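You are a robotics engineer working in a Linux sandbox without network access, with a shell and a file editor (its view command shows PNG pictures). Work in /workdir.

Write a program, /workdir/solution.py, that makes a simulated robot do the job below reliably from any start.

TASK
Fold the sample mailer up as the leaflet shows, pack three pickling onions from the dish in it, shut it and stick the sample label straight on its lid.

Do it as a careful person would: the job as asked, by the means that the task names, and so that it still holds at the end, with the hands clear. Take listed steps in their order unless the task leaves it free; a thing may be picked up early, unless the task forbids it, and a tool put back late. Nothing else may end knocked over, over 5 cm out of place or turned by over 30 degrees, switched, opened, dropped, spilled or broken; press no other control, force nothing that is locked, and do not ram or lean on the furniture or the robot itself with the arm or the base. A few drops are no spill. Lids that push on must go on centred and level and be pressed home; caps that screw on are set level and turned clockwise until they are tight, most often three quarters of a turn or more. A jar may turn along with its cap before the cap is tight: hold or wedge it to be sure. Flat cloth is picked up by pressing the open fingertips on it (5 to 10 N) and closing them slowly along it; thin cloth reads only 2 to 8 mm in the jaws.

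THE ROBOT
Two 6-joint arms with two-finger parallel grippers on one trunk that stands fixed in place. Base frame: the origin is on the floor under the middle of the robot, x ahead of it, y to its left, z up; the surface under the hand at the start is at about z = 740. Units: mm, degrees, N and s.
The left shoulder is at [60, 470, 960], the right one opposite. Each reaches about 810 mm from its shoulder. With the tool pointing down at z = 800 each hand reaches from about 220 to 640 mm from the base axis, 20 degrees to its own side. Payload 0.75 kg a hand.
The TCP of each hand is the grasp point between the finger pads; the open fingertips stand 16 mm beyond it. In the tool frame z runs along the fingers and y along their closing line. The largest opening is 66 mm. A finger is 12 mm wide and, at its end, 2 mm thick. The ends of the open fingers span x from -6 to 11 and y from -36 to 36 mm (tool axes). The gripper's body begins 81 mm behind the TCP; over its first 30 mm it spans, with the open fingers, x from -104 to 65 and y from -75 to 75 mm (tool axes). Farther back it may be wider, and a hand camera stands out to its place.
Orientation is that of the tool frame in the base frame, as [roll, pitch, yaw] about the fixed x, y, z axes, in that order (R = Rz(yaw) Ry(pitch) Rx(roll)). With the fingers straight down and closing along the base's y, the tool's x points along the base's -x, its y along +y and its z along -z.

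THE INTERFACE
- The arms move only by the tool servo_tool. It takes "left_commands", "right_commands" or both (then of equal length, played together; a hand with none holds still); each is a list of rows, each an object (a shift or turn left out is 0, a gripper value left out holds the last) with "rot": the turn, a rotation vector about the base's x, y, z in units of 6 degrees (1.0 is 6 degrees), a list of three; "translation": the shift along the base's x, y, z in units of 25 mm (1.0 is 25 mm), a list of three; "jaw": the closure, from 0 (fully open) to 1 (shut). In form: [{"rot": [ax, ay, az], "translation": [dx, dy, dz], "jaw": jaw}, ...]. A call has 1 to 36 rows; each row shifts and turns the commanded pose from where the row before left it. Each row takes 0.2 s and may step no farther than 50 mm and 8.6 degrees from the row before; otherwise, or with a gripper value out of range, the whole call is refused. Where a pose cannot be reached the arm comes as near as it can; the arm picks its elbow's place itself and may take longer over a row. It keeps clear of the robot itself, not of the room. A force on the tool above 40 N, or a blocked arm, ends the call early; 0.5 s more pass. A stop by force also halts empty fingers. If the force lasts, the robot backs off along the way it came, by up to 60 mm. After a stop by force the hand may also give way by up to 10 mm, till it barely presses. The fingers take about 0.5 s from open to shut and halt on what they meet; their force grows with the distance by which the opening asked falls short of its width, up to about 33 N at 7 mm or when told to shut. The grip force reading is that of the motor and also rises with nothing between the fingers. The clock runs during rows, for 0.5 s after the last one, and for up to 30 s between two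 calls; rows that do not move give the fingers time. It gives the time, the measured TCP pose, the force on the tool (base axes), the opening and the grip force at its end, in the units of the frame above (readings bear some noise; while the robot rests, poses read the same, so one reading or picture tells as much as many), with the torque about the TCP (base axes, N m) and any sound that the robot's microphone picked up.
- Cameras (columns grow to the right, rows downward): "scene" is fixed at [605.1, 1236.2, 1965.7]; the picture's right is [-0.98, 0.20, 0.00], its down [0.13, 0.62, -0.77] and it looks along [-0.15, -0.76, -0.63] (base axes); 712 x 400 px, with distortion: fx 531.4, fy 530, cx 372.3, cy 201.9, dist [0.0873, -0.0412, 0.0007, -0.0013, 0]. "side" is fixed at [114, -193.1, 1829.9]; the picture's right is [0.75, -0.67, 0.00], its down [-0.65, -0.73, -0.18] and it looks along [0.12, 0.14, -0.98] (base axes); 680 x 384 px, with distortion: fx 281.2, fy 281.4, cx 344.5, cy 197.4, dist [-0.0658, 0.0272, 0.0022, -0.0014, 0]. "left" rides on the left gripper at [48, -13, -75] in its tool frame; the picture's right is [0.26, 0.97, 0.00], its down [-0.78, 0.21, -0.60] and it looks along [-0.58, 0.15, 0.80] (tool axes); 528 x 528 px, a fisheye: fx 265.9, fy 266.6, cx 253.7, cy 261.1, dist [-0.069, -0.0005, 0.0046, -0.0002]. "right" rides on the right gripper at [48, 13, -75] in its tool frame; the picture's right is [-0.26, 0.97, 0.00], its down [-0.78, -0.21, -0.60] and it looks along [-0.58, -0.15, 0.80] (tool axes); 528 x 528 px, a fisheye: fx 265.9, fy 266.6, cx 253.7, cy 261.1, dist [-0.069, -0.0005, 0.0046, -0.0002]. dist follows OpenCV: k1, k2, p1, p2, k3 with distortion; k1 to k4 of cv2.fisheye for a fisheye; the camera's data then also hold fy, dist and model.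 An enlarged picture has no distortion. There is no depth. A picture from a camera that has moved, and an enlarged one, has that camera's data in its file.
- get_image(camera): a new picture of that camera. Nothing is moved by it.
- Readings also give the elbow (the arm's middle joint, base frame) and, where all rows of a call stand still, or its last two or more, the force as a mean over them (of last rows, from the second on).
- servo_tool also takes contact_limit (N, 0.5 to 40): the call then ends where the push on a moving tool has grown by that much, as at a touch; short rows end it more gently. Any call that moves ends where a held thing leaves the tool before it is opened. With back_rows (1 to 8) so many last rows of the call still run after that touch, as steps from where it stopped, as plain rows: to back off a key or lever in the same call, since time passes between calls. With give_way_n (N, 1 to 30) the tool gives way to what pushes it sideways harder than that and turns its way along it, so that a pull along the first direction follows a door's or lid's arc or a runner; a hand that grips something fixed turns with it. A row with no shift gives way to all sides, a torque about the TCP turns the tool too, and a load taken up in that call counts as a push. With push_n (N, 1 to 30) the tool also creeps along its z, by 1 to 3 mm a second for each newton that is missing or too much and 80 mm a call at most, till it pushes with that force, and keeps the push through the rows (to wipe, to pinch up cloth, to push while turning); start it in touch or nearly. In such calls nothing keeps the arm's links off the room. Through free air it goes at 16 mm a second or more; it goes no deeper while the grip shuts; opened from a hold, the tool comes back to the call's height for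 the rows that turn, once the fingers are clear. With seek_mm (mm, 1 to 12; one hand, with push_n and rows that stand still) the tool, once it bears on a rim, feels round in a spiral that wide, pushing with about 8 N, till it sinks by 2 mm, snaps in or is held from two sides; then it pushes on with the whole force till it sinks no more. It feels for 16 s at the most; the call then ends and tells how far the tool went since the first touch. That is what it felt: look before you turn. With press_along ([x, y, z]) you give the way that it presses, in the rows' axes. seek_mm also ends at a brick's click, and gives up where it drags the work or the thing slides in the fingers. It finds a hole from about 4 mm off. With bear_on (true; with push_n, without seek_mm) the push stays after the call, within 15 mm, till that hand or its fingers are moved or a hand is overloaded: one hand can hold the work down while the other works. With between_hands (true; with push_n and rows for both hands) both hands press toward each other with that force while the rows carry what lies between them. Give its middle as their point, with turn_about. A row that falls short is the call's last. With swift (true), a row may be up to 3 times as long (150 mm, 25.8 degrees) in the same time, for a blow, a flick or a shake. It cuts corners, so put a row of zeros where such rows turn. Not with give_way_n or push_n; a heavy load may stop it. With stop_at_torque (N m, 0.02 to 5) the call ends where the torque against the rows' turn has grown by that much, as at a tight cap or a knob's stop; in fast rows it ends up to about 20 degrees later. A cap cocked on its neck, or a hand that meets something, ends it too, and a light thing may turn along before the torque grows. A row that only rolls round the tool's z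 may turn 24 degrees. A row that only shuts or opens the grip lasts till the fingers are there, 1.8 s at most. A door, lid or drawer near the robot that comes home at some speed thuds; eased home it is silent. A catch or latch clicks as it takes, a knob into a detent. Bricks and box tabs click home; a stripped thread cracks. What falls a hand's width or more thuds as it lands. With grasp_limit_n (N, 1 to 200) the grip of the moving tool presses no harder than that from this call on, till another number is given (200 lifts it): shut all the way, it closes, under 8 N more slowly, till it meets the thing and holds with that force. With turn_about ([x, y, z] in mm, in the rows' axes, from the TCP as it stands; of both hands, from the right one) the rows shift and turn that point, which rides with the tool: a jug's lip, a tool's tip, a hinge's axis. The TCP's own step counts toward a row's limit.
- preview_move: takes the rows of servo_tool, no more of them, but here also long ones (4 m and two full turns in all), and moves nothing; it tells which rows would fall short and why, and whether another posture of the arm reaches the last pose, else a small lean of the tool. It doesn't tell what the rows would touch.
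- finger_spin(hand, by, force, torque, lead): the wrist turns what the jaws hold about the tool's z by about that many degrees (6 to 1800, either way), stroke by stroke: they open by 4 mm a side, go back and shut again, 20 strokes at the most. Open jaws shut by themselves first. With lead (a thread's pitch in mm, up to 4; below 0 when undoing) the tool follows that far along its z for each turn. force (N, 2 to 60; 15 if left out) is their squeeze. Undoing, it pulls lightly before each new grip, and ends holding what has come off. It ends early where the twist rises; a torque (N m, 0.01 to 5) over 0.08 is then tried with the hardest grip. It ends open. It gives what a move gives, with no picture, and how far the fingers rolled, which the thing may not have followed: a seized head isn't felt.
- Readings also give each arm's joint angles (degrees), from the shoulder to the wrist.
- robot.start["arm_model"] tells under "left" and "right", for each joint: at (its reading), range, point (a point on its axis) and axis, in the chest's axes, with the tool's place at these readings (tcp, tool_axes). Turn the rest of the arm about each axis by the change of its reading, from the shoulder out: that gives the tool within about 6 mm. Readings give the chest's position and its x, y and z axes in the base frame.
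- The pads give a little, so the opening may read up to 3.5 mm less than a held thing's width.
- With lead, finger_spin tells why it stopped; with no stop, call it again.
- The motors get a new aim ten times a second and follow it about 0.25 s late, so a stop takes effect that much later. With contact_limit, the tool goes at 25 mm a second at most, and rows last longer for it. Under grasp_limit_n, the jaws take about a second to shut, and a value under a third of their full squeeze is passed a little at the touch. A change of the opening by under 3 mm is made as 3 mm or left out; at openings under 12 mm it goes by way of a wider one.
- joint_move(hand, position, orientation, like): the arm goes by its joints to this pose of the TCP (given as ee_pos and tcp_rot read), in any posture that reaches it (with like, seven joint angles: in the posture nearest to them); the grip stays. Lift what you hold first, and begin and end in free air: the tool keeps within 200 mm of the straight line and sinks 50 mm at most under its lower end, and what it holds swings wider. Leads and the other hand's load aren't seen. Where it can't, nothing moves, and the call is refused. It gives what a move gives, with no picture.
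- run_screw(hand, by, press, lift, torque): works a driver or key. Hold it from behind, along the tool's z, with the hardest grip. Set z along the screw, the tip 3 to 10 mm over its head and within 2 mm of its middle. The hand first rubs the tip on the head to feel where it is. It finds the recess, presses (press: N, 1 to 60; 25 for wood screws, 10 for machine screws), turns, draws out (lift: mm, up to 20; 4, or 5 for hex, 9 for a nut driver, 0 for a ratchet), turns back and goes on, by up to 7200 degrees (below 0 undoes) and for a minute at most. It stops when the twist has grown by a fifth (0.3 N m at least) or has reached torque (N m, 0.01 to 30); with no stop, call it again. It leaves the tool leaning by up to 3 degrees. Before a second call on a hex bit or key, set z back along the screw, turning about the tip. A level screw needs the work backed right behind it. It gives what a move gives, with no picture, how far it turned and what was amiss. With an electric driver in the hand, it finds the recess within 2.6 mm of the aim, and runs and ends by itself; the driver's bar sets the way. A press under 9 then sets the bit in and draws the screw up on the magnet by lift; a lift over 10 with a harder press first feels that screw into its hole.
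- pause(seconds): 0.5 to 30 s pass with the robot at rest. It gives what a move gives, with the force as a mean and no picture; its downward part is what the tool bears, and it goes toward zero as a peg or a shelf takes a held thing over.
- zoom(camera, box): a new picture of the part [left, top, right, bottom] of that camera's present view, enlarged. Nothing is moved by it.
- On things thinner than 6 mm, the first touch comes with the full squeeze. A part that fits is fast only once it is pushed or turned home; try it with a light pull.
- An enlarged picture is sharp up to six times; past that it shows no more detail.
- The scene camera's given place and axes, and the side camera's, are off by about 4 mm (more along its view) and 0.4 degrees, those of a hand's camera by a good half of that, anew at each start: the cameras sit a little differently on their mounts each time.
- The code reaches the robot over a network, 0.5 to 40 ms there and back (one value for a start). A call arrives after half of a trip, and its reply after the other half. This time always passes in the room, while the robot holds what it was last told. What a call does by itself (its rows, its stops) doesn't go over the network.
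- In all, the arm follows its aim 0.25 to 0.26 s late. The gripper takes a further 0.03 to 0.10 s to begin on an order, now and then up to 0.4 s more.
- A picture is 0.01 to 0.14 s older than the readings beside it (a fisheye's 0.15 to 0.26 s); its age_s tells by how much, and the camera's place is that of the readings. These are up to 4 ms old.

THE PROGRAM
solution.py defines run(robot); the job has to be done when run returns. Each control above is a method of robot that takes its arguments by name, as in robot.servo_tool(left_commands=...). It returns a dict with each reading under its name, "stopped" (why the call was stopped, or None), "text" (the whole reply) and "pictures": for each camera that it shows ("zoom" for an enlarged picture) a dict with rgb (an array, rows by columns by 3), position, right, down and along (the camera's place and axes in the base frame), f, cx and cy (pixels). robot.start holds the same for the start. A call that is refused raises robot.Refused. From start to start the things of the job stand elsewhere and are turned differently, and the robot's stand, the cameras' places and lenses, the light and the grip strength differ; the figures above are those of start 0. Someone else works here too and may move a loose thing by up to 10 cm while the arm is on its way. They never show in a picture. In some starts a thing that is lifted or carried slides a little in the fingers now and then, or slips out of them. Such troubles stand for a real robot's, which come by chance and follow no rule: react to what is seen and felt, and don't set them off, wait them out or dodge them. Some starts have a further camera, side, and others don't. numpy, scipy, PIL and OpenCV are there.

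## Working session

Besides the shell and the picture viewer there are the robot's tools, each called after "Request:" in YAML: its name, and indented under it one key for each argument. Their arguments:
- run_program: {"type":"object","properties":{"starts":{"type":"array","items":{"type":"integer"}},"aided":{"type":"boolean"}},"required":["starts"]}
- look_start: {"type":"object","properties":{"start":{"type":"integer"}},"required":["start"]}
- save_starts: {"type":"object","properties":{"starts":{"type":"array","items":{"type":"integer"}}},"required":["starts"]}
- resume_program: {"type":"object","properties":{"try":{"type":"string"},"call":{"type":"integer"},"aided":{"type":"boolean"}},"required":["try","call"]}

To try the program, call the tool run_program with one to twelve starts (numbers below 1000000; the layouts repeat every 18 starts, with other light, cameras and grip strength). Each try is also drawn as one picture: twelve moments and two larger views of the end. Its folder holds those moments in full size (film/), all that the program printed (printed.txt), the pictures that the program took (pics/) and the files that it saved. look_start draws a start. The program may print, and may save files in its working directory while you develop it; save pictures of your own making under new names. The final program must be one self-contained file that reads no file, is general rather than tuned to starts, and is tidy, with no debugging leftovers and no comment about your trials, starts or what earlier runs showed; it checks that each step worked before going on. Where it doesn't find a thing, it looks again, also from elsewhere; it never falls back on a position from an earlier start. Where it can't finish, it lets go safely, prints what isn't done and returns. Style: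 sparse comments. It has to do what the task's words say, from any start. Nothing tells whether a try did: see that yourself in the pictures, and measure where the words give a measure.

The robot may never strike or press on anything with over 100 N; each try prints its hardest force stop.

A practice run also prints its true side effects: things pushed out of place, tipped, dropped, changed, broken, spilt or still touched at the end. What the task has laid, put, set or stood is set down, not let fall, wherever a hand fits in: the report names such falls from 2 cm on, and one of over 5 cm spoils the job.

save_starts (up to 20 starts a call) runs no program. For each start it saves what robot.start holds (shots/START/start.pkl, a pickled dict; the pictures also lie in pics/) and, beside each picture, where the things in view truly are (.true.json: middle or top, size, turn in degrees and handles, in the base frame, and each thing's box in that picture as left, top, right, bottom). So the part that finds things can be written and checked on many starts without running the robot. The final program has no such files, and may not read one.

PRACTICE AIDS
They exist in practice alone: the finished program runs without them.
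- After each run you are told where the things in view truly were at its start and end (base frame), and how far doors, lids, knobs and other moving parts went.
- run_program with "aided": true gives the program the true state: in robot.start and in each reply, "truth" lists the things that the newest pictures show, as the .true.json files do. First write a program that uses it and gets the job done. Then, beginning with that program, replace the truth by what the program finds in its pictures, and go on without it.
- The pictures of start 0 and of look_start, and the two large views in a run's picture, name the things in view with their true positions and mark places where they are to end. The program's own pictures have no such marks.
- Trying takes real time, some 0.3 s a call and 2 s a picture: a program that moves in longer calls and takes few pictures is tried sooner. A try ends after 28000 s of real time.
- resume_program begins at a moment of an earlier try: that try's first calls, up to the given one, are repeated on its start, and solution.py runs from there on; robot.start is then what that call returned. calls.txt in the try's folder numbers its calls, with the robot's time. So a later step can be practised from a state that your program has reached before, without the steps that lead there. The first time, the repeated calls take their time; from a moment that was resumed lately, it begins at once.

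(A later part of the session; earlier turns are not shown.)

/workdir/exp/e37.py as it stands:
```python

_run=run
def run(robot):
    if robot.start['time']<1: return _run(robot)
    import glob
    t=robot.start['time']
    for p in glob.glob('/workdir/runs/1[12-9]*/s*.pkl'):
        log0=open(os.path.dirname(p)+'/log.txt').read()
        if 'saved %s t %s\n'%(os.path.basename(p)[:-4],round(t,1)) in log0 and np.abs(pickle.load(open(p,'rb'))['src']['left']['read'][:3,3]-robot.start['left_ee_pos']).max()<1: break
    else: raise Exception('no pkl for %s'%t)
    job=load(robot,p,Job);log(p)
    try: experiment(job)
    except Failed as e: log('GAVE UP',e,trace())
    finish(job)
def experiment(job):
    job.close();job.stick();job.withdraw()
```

View /workdir/v/a.png

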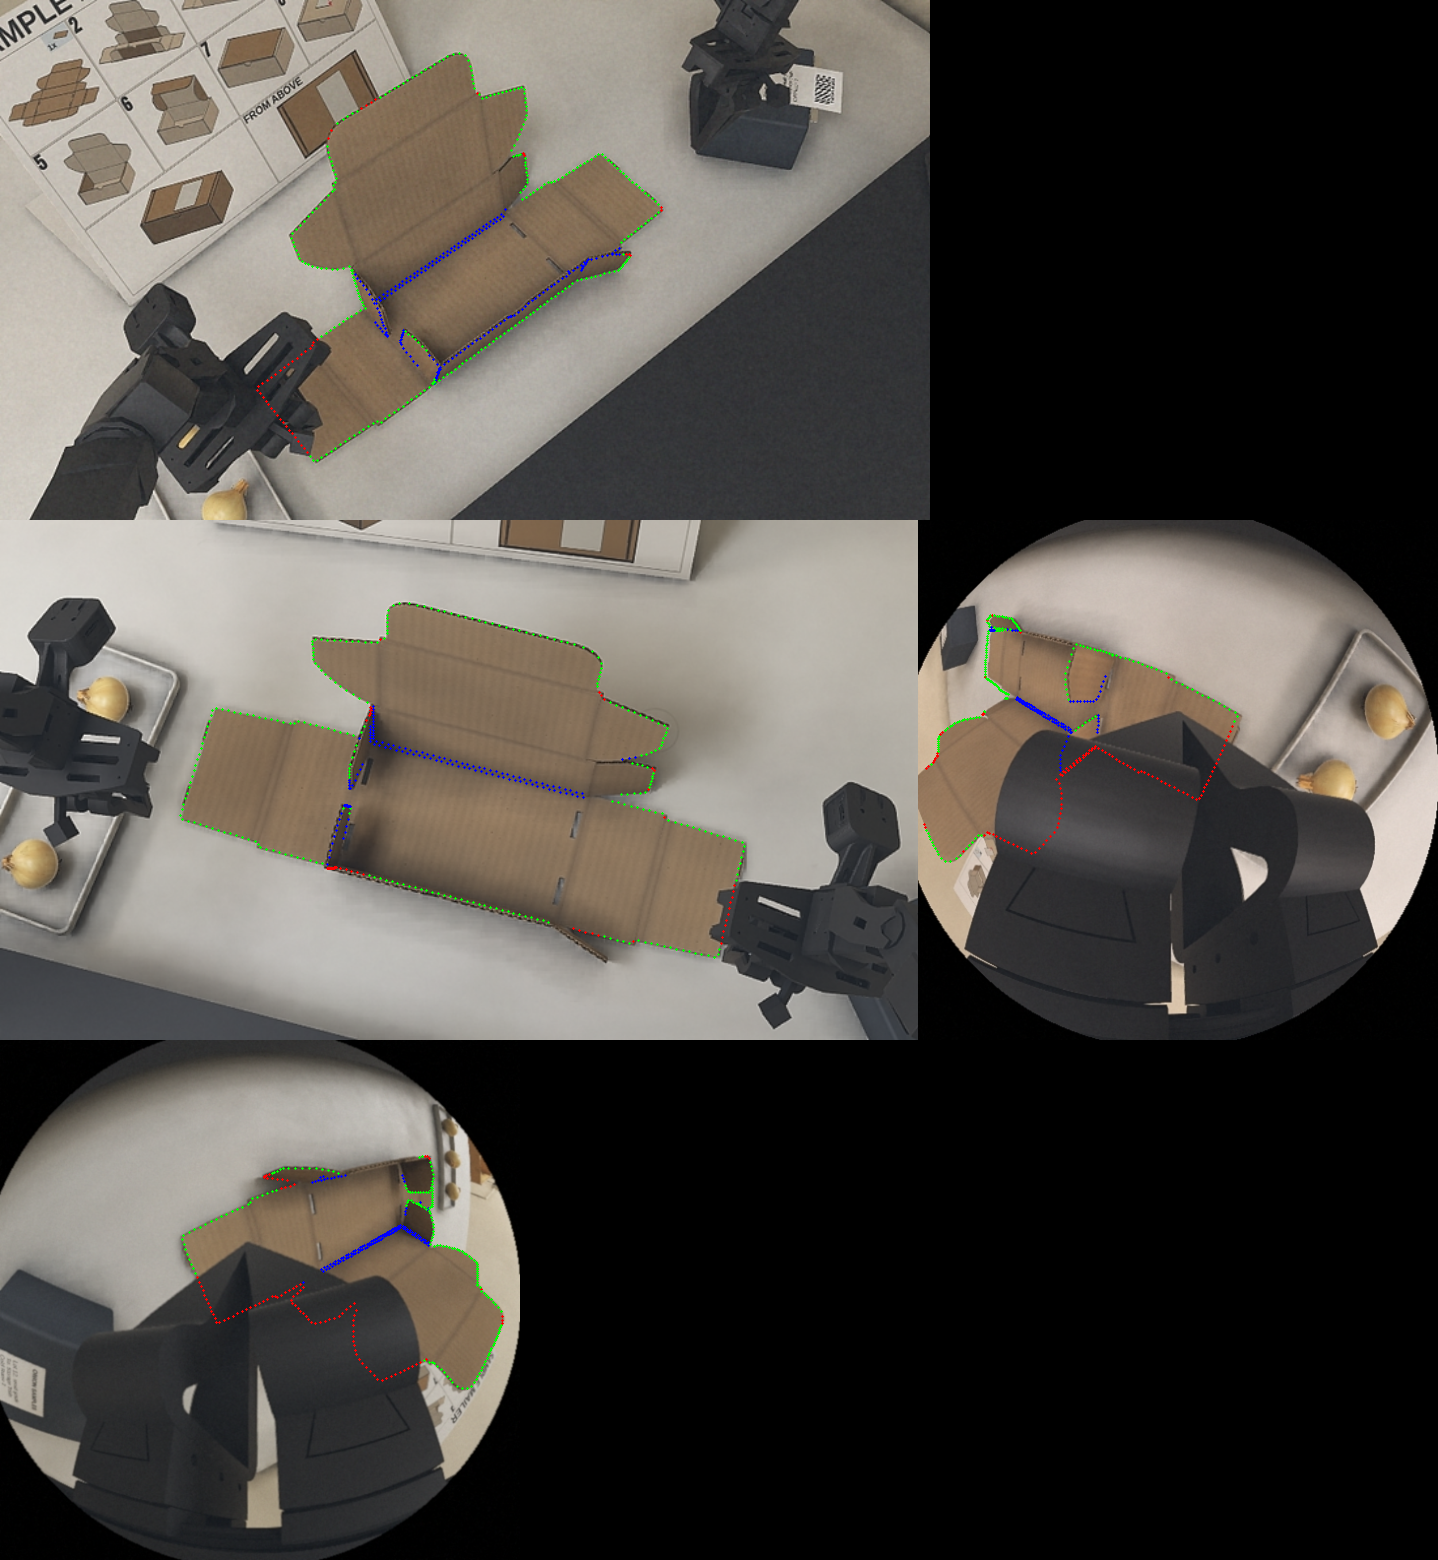

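```bash
cd /workdir && wc -l src/*.py exp/dev.py exp/e37.py && cat src/a_head.py src/b_cam.py src/c_model.py src/d_fit.py
```

```text
    81 src/a_head.py
    68 src/b_cam.py
    91 src/c_model.py
   254 src/d_fit.py
    81 src/d_things.py
   223 src/e_arm.py
   118 src/f_rig.py
   301 src/g_job.py
   342 src/h_fold.py
   208 src/i_pack.py
    93 src/j_label.py
   195 src/k_run.py
   165 exp/dev.py
    16 exp/e37.py
  2236 total
"""Fold the sample mailer, pack three onions in it, shut it and label it."""
import re
from contextlib import suppress
from functools import partial

import cv2
import numpy as np
from scipy import ndimage
from scipy.optimize import least_squares
from scipy.sparse.csgraph import dijkstra
from scipy.spatial.transform import Rotation, Slerp

TABLE = 740.0
X, Y, Z = np.eye(3)


class Failed(Exception):
    pass


class OutOfReach(Failed):
    pass


class Moved(Failed):
    pass


def vec(*a):
    return np.array(a, float)


def unit(v):
    v = np.asarray(v, float)
    return v / np.linalg.norm(v)


def turn(axis, degrees):
    return Rotation.from_rotvec(unit(axis) * np.radians(degrees)).as_matrix()


def rotvec(R):
    return np.degrees(Rotation.from_matrix(R).as_rotvec())


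def from_rotvec(v):
    return Rotation.from_rotvec(np.radians(v)).as_matrix()


def pose(R=np.eye(3), p=(0, 0, 0)):
    T = np.eye(4)
    T[:3, :3], T[:3, 3] = R, p
    return T


def apply(T, P):
    return np.asarray(P, float) @ T[:3, :3].T + T[:3, 3]


def inv(T):
    return pose(T[:3, :3].T, -T[:3, :3].T @ T[:3, 3])


def wrap(a):
    return (a + 180) % 360 - 180


def sin(a):
    return np.sin(np.radians(a))


def cos(a):
    return np.cos(np.radians(a))


def aim(z, x):
    """Tool axes with the fingers along z and the camera's side toward x."""
    z = unit(z)
    x = unit(x - np.dot(x, z) * z)
    return np.column_stack([x, np.cross(z, x), z])


class View:
    """A picture with its camera."""

    def __init__(self, picture):
        self.rgb = picture["rgb"]
        axes = np.column_stack([picture["right"], picture["down"], picture["along"]])
        self.T = pose(Rotation.from_matrix(axes).as_matrix(), picture["position"])
        self.f = vec(picture["f"], picture.get("fy", picture["f"]))
        self.c = vec(picture["cx"], picture["cy"])
        self.k = picture.get("dist")
        self.fisheye = picture.get("model") == "fisheye"

    def project(self, P, T=None):
        q = apply(inv(self.T if T is None else T), P)
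        x, y, z = q[..., 0], q[..., 1], q[..., 2]
        k = self.k
        if self.fisheye:
            r = np.hypot(x, y) + 1e-9
            t = np.minimum(np.arctan2(r, z), 1.6)
            s = t * t
            g = t * (1 + s * (k[0] + s * (k[1] + s * (k[2] + s * k[3])))) / r
            u, v = x * g, y * g
        else:
            z = np.maximum(z, 1e-3)
            u, v = np.clip(x / z, -1.8, 1.8), np.clip(y / z, -1.8, 1.8)
            if k is not None:
                s = u * u + v * v
                g = 1 + np.minimum(s, 2) * (k[0] + np.minimum(s, 2) * k[1])
                u, v = (u * g + 2 * k[2] * u * v + k[3] * (s + 2 * u * u),
                        v * g + k[2] * (s + 2 * v * v) + 2 * k[3] * u * v)
        return np.stack([u, v], -1) * self.f + self.c

    def rays(self, pixels, T=None):
        q = (np.asarray(pixels, float).reshape(-1, 2) - self.c) / self.f
        if self.fisheye:
            k, d = self.k, np.linalg.norm(q, axis=1) + 1e-9
            t = d.copy()
            for _ in range(12):
                s = t * t
                t = d / (1 + s * (k[0] + s * (k[1] + s * (k[2] + s * k[3]))))
            r = np.column_stack([q * (np.sin(t) / d)[:, None], np.cos(t)])
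        else:
            if self.k is not None:
                q = cv2.undistortPoints(q[:, None], np.eye(3), np.array(self.k, float))[:, 0]
            r = np.column_stack([q, np.ones(len(q))])
            r /= np.linalg.norm(r, axis=1)[:, None]
        return r @ (self.T if T is None else T)[:3, :3].T

    def on_level(self, pixels, z):
        r, o = self.rays(pixels), self.T[:3, 3]
        return o + r * ((z - o[2]) / r[:, 2])[:, None]

    def inside(self, uv, margin=3):
        h, w = self.rgb.shape[:2]
        ok = (uv[..., 0] > margin) & (uv[..., 0] < w - 1 - margin)
        ok &= (uv[..., 1] > margin) & (uv[..., 1] < h - 1 - margin)
        if self.fisheye:
            ok &= np.linalg.norm((uv - self.c) / self.f, axis=-1) < 0.98
        return ok


def sample(image, uv):
    uv = np.asarray(uv, np.float32)
    flat = uv.reshape(-1, uv.shape[-2], 2)
    out = cv2.remap(image, flat[..., 0], flat[..., 1], cv2.INTER_LINEAR)
    return out.reshape(uv.shape[:-1] + image.shape[2:])


CARD = 3.0


def blank_panels():
    """Panels of the flat blank: parent, a point on the crease, the way out, outline."""
    def both(half):
        return half + [(-u, v) for u, v in half[::-1]]

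    notch = [(10 * cos(a), -121.4 + 10 * sin(a)) for a in (0, 30, 60, 89)]
    panels = {
        "base": (None, (0, 0), (0, 1), both([(98.3, -56.5), (98.3, 56.5)])),
        "front": ("base", (0, -56.5), (0, -1), both(notch[::-1] + [(95, -121.4), (95, -56.5)])),
        "back": ("base", (0, 56.5), (0, 1), both([(95, 56.5), (95, 121.4)])),
        "lid": ("back", (0, 121.4), (0, 1), both([(87.3, 121.4), (87.3, 231.2)])),
        "tuck": ("lid", (0, 231.2), (0, 1), both(
            [(82.3, 231.2), (82.3, 268), (80.3, 277), (76, 283), (70, 287.5), (62, 289.3)])),
    }
    ear = [(95, 58.8), (143.5, 58.8), (147, 62), (147, 103), (123.5, 117.6), (95, 119)]
    wing = [(87.3, 123), (101.7, 126.7), (113.3, 133.7), (123.3, 143), (135, 156.3),
            (142.5, 170), (142.5, 203.5), (87.3, 223.3)]
    for s, side in ((1, "R"), (-1, "L")):
        for name, parent, u, outline in (
                ("outer", "base", 98.3, [(98.3, -57.7), (163.2, -57.7), (163.2, 57.7), (98.3, 57.7)]),
                ("top", "outer" + side, 163.2, [(163.2, -54), (170.1, -53.6), (170.1, 53.6), (163.2, 54)]),
                ("inner", "top" + side, 170.1, [(170.1, -53.6), (234.3, -50.7), (234.3, 50.7), (170.1, 53.6)]),
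                ("backear", "back", 95, ear),
                ("frontear", "front", 95, [(a, -b) for a, b in ear[::-1]]),
                ("wing", "lid", 87.3, wing)):
            panels[name + side] = (parent, (s * u, 0), (s, 0), [(s * a, b) for a, b in outline[::s]])
    return panels


PANELS = blank_panels()
CREASES = list(PANELS)[1:]


def hinge(at, out, angle):
    c, s, d, p = cos(angle), sin(angle), vec(*out, 0), vec(*at, 0)
    R = np.eye(3) + (c - 1) * (np.outer(d, d) + np.outer(Z, Z)) + s * (np.outer(Z, d) - np.outer(d, Z))
    return pose(R, p - R @ p)


def panel_frames(angles):
    """Where each panel lies in the mailer's frame (u right, v back, w up). "tilt" lifts all before the back wall."""
    tilt = angles.get("tilt", 0)
    frames = {"base": pose(p=(0, 0, CARD / 2)) @ hinge((0, 56.5), (0, -1), tilt)}
    for name in CREASES:
        parent, at, out, _ = PANELS[name]
        frames[name] = frames[parent] @ hinge(at, out, angles.get(name, 0) + tilt * (name == "back"))
    return frames


def in_outline(name, q, margin=0.0):
    mask = OUTLINE_DEPTH[name]
    i = np.clip(np.rint(q[..., 1] + 130).astype(int), 0, mask.shape[0] - 1)
    j = np.clip(np.rint(q[..., 0] + 245).astype(int), 0, mask.shape[1] - 1)
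    return mask[i, j] > margin


def outline_depth(outline):
    mask = np.zeros((430, 490), np.uint8)
    cv2.fillPoly(mask, [np.rint((np.array(outline) + (245, 130)) * 16).astype(np.int32)], 1, shift=4)
    return (ndimage.distance_transform_edt(mask) - ndimage.distance_transform_edt(1 - mask)).astype(np.float32)


OUTLINE_DEPTH = {name: outline_depth(p[3]) for name, p in PANELS.items()}


def edge_points(step=5.0):
    """Points along the panels' borders: panel, place, outward normal, and the panel beyond, if any."""
    rows = []
    for k, (name, (parent, _, _, outline)) in enumerate(PANELS.items()):
        outline = np.array(outline, float)
        joined = [n for n, p in PANELS.items() if p[0] == name or n == parent]
        for a, b in zip(outline, np.roll(outline, -1, 0)):
            length = np.linalg.norm(b - a)
            if length < 4.5:
                continue
            n = vec(b[1] - a[1], a[0] - b[0]) / length
            count = max(1, int(length / step))
            for t in (np.arange(count) + 0.5) / count:
                p = a + t * (b - a)
                beyond = [list(PANELS).index(m) for m in joined if in_outline(m, p + 2 * n)]
                rows.append((k, *p, 0, *n, 0, beyond[0] if beyond else -1))
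    rows = np.array(rows)
    return rows[:, 0].astype(int), rows[:, 1:4], rows[:, 4:7], rows[:, 7].astype(int)


EDGE_PANEL, EDGE_AT, EDGE_OUT, EDGE_BEYOND = edge_points()


class Shot(View):
    """A view prepared for finding card in it, with what is known of its camera's error."""

    def __init__(self, picture, source=None, sigma=(0.7, 0.2)):
        super().__init__(picture)
        self.given, self.source, self.sigma = self.T, source, np.repeat(sigma, 3)
        self.state = source.state() if source else None
        self.place()
        self.balance()

    def place(self):
        """Puts the camera where the calibration of its source says."""
        self.start, self.pivot, self.basis = self.given, self.given[:3, 3], None
        if self.source:
            self.start, self.pivot, self.basis = self.source.camera(self.given, self.state)
        self.T, self.error = self.start, np.zeros(6)

    def table_colour(self):
        grid = np.mgrid[190:620:8, -480:480:8, TABLE:TABLE + 1].reshape(3, -1).T
        uv = self.project(grid)
        seen = sample(self.rgb, uv[None])[0][self.inside(uv)]
        if len(seen) < 30:
            seen = self.rgb[::8, ::8].reshape(-1, 3)
        return np.maximum(np.median(seen[seen[:, 2] >= np.percentile(seen[:, 2], 97) * 0.75], 0), 1)

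    def balance(self):
        white = self.source.white if self.source and self.source.white is not None else self.table_colour()
        self.colour = c = cv2.GaussianBlur(self.rgb.astype(np.float32), (0, 0), 0.7) / np.float32(white)
        self.light = c.mean(2)
        self.warm = c[..., 0] - c[..., 2]
        soft = cv2.GaussianBlur(c, (0, 0), 0.8)
        self.ratio = 2 * (soft[..., 0] - soft[..., 2]) / (soft[..., 0] + soft[..., 2] + 0.08)
        self.card = np.clip((self.ratio - 0.2) / 0.16, 0, 1)
        self.clear = (1 - self.card) * np.clip((self.light - 0.33) / 0.12, 0, 1)
        self.hue = (soft[..., 1] - soft[..., 2]) / np.maximum(soft[..., 0] - soft[..., 2], 0.05)

    def moved(self, error):
        R = from_rotvec(error[3:])
        return pose(R, self.pivot + error[:3] - R @ self.pivot) @ self.start


class Mailer:
    """Where the mailer stands and how far each crease is folded."""

    def __init__(self, x, y, yaw, angles=None):
        self.place = vec(x, y, yaw)
        self.angles = dict.fromkeys(CREASES + ["tilt"], 0.0)
        self.angles.update(angles or {})

    def copy(self):
        return Mailer(*self.place, self.angles)

    @property
    def T(self):
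        return pose(turn(Z, self.place[2]), (*self.place[:2], TABLE))

    def frames(self):
        T = self.T
        return np.array([T @ F for F in panel_frames(self.angles).values()])

    def points(self):
        return np.vstack([apply(F, P) for F, P in zip(self.frames(), PANEL_GRID)])


def first_hit(frames, origin, points, skip):
    """For each line of sight, the nearest panel crossed and how far along (1 is at the point)."""
    near, which = np.full(len(points), np.inf), np.full(len(points), -1)
    for k, name in enumerate(PANELS):
        to_panel = inv(frames[k])
        o = apply(to_panel, origin)
        d = apply(to_panel, points) - o
        t = -o[2] / np.where(np.abs(d[:, 2]) < 1e-9, 1e-9, d[:, 2])
        hit = (t > 0) & (t < near) & (skip != k) & in_outline(name, o + d * t[:, None])
        near[hit], which[hit] = t[hit], k
    return near, which


def visible_edges(shot, frames):
    """Model edges in view: panel, point on it, pixel, pixel normal, whether on the outline."""
    eye = shot.T[:3, 3]
    facing = np.einsum("ki,ki->k", frames[:, :3, 2], eye - frames[:, :3, 3])
    F = frames[EDGE_PANEL]
    local = EDGE_AT + np.outer(np.sign(facing)[EDGE_PANEL] * CARD / 2, Z)
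    crease = EDGE_BEYOND >= 0
    local[crease] += EDGE_OUT[crease] * 1.0
    P = np.einsum("kij,kj->ki", F[:, :3, :3], local) + F[:, :3, 3]
    out = np.einsum("kij,kj->ki", F[:, :3, :3], EDGE_OUT)
    along = np.cross(F[:, :3, 2], out)
    uv = shot.project(P)
    t = shot.project(P + along * 0.5) - uv
    n = np.column_stack([t[:, 1], -t[:, 0]]) / (np.linalg.norm(t, axis=1)[:, None] + 1e-9)
    spread = np.einsum("ki,ki->k", n, shot.project(P + out) - uv)
    n *= np.sign(spread)[:, None]
    distance = np.linalg.norm(P - eye, axis=1)
    near, _ = first_hit(frames, eye, P - out * 2, EDGE_PANEL)
    ok = shot.inside(uv, 6) & ((1 - near) * distance < 4) & (np.abs(spread) > 0.1)
    ok &= np.abs(facing[EDGE_PANEL]) / distance > 0.12
    beside = eye + shot.rays(uv + n * 5) * distance[:, None]
    near, behind = first_hit(frames, eye, beside, EDGE_PANEL)
    near2, _ = first_hit(frames, eye, eye + shot.rays(uv + n * 2.5) * distance[:, None], EDGE_PANEL)
    outline = (behind < 0) & ~np.isfinite(near2)
    bent = np.einsum("ki,ki->k", F[:, :3, 2], frames[behind][:, :3, 2]) < 0.9
    gap = np.abs(np.einsum("ki,ki->k", frames[behind][:, :3, 2], P - frames[behind][:, :3, 3]))
    inner = (behind >= 0) & ((gap > 7) | (crease & bent & (behind == EDGE_BEYOND)))
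    outline &= ~crease | (np.einsum("ki,ki->k", F[:, :3, 2], frames[EDGE_BEYOND][:, :3, 2]) < 0.9)
    ok &= outline | inner
    return EDGE_PANEL[ok], local[ok], uv[ok], n[ok], outline[ok]


def find_edges(shot, uv, n, outline, reach):
    """How far along each normal the edge shows in the picture, and how surely."""
    d = np.arange(-reach - 7, reach + 8)
    side = np.column_stack([-n[:, 1], n[:, 0]])
    line = uv[:, None] + n[:, None] * d[None, :, None]
    valid = shot.inside(line, 1)
    stack = np.dstack([shot.card, shot.clear, shot.warm, np.log(shot.colour[..., 0] + 0.05)])
    profile = sum(sample(stack, line + side[:, None] * k) for k in (-1.5, 0, 1.5)) / 3
    card, clear, warm, red = np.moveaxis(profile, -1, 0)

    def window(a, first, last):
        return sum(np.roll(a, -k, 1) for k in range(first, last + 1)) / (last - first + 1)

    fall = (np.roll(warm, 1, 1) - np.roll(warm, -1, 1)) / (window(warm, -4, -2).clip(0.03) + 0.02)
    rim = window(card * valid, -4, -2) * window(clear * valid, 3, 5) * np.clip(fall, 0, 1) / 0.4
    step = np.abs(np.roll(red, 1, 1) - np.roll(red, -1, 1))
    fold = window(card * valid, -5, -2) * window(card * valid, 2, 5) * np.clip(step / 0.16, 0, 1.5) * 0.7
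    score = np.where(outline[:, None], rim, fold)[:, 6:-6]
    d = d[6:-6]
    best = np.argmax(np.minimum(score[:, 1:-1], 1) * (1 - 0.5 * (d[1:-1] / (reach + 1.0)) ** 2)
                     + 0.01 * score[:, 1:-1], 1) + 1
    k = np.arange(len(uv))
    for _ in range(2):
        best = np.clip(best + np.argmax([score[k, best + j] for j in (-1, 0, 1)], 0) - 1, 1, len(d) - 2)
    a, b, c = score[k, best - 1], score[k, best], score[k, best + 1]
    shift = np.clip(0.5 * (c - a) / np.maximum(2 * b - a - c, 1e-6), -0.5, 0.5)
    weight = np.clip((b - 0.25) / 0.35, 0, 1) * np.where(outline, 1, 0.5)
    return d[best] + shift, weight


def fit(mailer, shots, place_sigma=(5, 5, 2), free=None, reaches=(24, 14, 8, 4, 3), learn=False):
    """Moves the model and the cameras till the edges match. free: crease -> doubt in degrees."""
    free = free or {}
    names = list(free)
    count = 3 + len(names)
    prior = np.r_[mailer.place, [mailer.angles[c] for c in names], np.zeros(6 * len(shots))]
    sigma = np.concatenate([place_sigma, list(free.values())] + [s.sigma for s in shots])
    spread = np.diag(sigma ** 2.0)
    bases = {}
    for i, shot in enumerate(shots):
        if shot.source:
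            B = bases.setdefault(shot.source, np.zeros((len(sigma), shot.basis.shape[1])))
            B[count + 6 * i:count + 6 * i + 6] = shot.basis
    for source, B in bases.items():
        spread += B @ source.spread @ B.T
    stiffness = np.linalg.inv(spread)
    x = np.concatenate([prior[:count]] + [s.error for s in shots])

    def model(x):
        return Mailer(*x[:3], {**mailer.angles, **dict(zip(names, x[3:count]))})

    def world(frames, panel, local):
        F = frames[panel]
        return np.einsum("kij,kj->ki", F[:, :3, :3], local) + F[:, :3, 3]

    for reach in reaches:
        frames = model(x).frames()
        nudged = [model(x + 0.05 * e).frames() for e in np.eye(len(x))[:count]]
        rows = []
        for i, shot in enumerate(shots):
            mine = slice(count + 6 * i, count + 6 * i + 6)
            shot.T = shot.moved(x[mine])
            panel, local, uv, n, outline = visible_edges(shot, frames)
            shot.matches = None
            if not len(uv):
                continue
            d, w = find_edges(shot, uv, n, outline, reach)
            J = np.zeros((len(uv), len(x)))
            for j in range(count):
                J[:, j] = np.sum(n * (shot.project(world(nudged[j], panel, local)) - uv), 1) / 0.05
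            P = world(frames, panel, local)
            for j, e in enumerate(np.eye(6)):
                J[:, mine.start + j] = np.sum(n * (shot.project(P, shot.moved(x[mine] + 0.05 * e)) - uv), 1) / 0.05
            shot.matches = (uv, n, d, w, outline, panel)
            rows.append((J, d, w))
        if not rows:
            break
        J, d, w = (np.concatenate(a) for a in zip(*rows))
        step = np.zeros(len(x))
        for scale in (0.6, 0.4, 0.25, 0.25):
            scale = max(reach * scale, 1.0)
            W = w / (1 + ((d - J @ step) / scale) ** 2) ** 2 / (9 + 2 * scale ** 2)
            H = J.T @ (J * W[:, None]) + stiffness
            step = np.linalg.solve(H, J.T @ (W * d) + stiffness @ (prior - x))
        x = x + step
    found = model(x)
    found.doubt = dict(zip(["x", "y", "yaw"] + names, np.sqrt(np.diag(np.linalg.inv(H))))) if rows else {}
    found.support = float(np.sum(w * (np.abs(d - J @ step) < 1.5))) if rows else 0.0
    found.cost = float((x - prior) @ stiffness @ (x - prior))
    for i, shot in enumerate(shots):
        shot.error = x[count + 6 * i:count + 6 * i + 6]
        shot.T = shot.moved(shot.error)
    if learn and rows:
        for source, B in bases.items():
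            gain = source.spread @ B.T @ stiffness
            source.errors = source.errors + gain @ (x - prior)
            source.spread = source.spread - gain @ (spread - np.linalg.inv(H)) @ gain.T
    return found



def panel_grid(step):
    grid = np.mgrid[-240:240:step, -125:295:step, 0:1].reshape(3, -1).T.astype(float)
    return [grid[in_outline(name, grid, 2)] for name in PANELS]


PANEL_GRID = panel_grid(16)


def search(mailer, shots, reach, turns):
    """The place, within reach of the present one, at which most of the model falls on card."""
    best = mailer.copy()
    points = np.vstack([apply(F, P) for F, P in zip(panel_frames(mailer.angles).values(), PANEL_GRID)])
    for step, span, yaws in ((20, reach, turns), (5, 15, np.arange(-6, 7, 2))):
        shifts = np.mgrid[-span:span + 1:step, -span:span + 1:step, 0:1].reshape(3, -1).T
        scores = []
        for yaw in yaws:
            P = apply(Mailer(*best.place + (0, 0, yaw)).T, points) + shifts[:, None]
            score = -0.01 * (np.linalg.norm(shifts, axis=1) + abs(yaw))
            for shot in shots:
                uv = shot.project(P)
                score = score + np.sum(sample(shot.card - shot.clear, uv) * shot.inside(uv), 1)
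            scores.append(score)
        i, j = np.unravel_index(np.argmax(scores), np.shape(scores))
        best.place = best.place + (*shifts[j, :2], yaws[i])
    return best


def agreement(mailer, shots, reach=2):
    """How well the pictures bear out the model: its outline filled, and its edges."""
    frames, total = mailer.frames(), 0.0
    for shot in shots:
        mask = np.zeros(shot.card.shape, np.uint8)
        for k, (_, _, _, outline) in enumerate(PANELS.values()):
            corners = np.c_[outline, np.zeros(len(outline))]
            rim = np.linspace(corners, np.roll(corners, -1, 0), 4, endpoint=False, axis=1).reshape(-1, 3)
            cv2.fillPoly(mask, [np.rint(shot.project(apply(frames[k], rim)) * 8).astype(np.int32)], 1, shift=3)
        scale = np.linalg.norm(shot.T[:3, 3] - frames[0][:3, 3]) / shot.f[0]
        total += np.sum((shot.card - shot.clear)[mask > 0]) * scale ** 2 / 60
        _, _, uv, n, outline = visible_edges(shot, frames)
        if len(uv):
            seen = sample(np.maximum(shot.card, shot.clear), np.stack([uv - 3 * n, uv + 3 * n])).min(0)
            total += np.sum(find_edges(shot, uv, n, outline, reach)[1] - 0.3 * seen * np.where(outline, 1, 0.5))
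    return total
```

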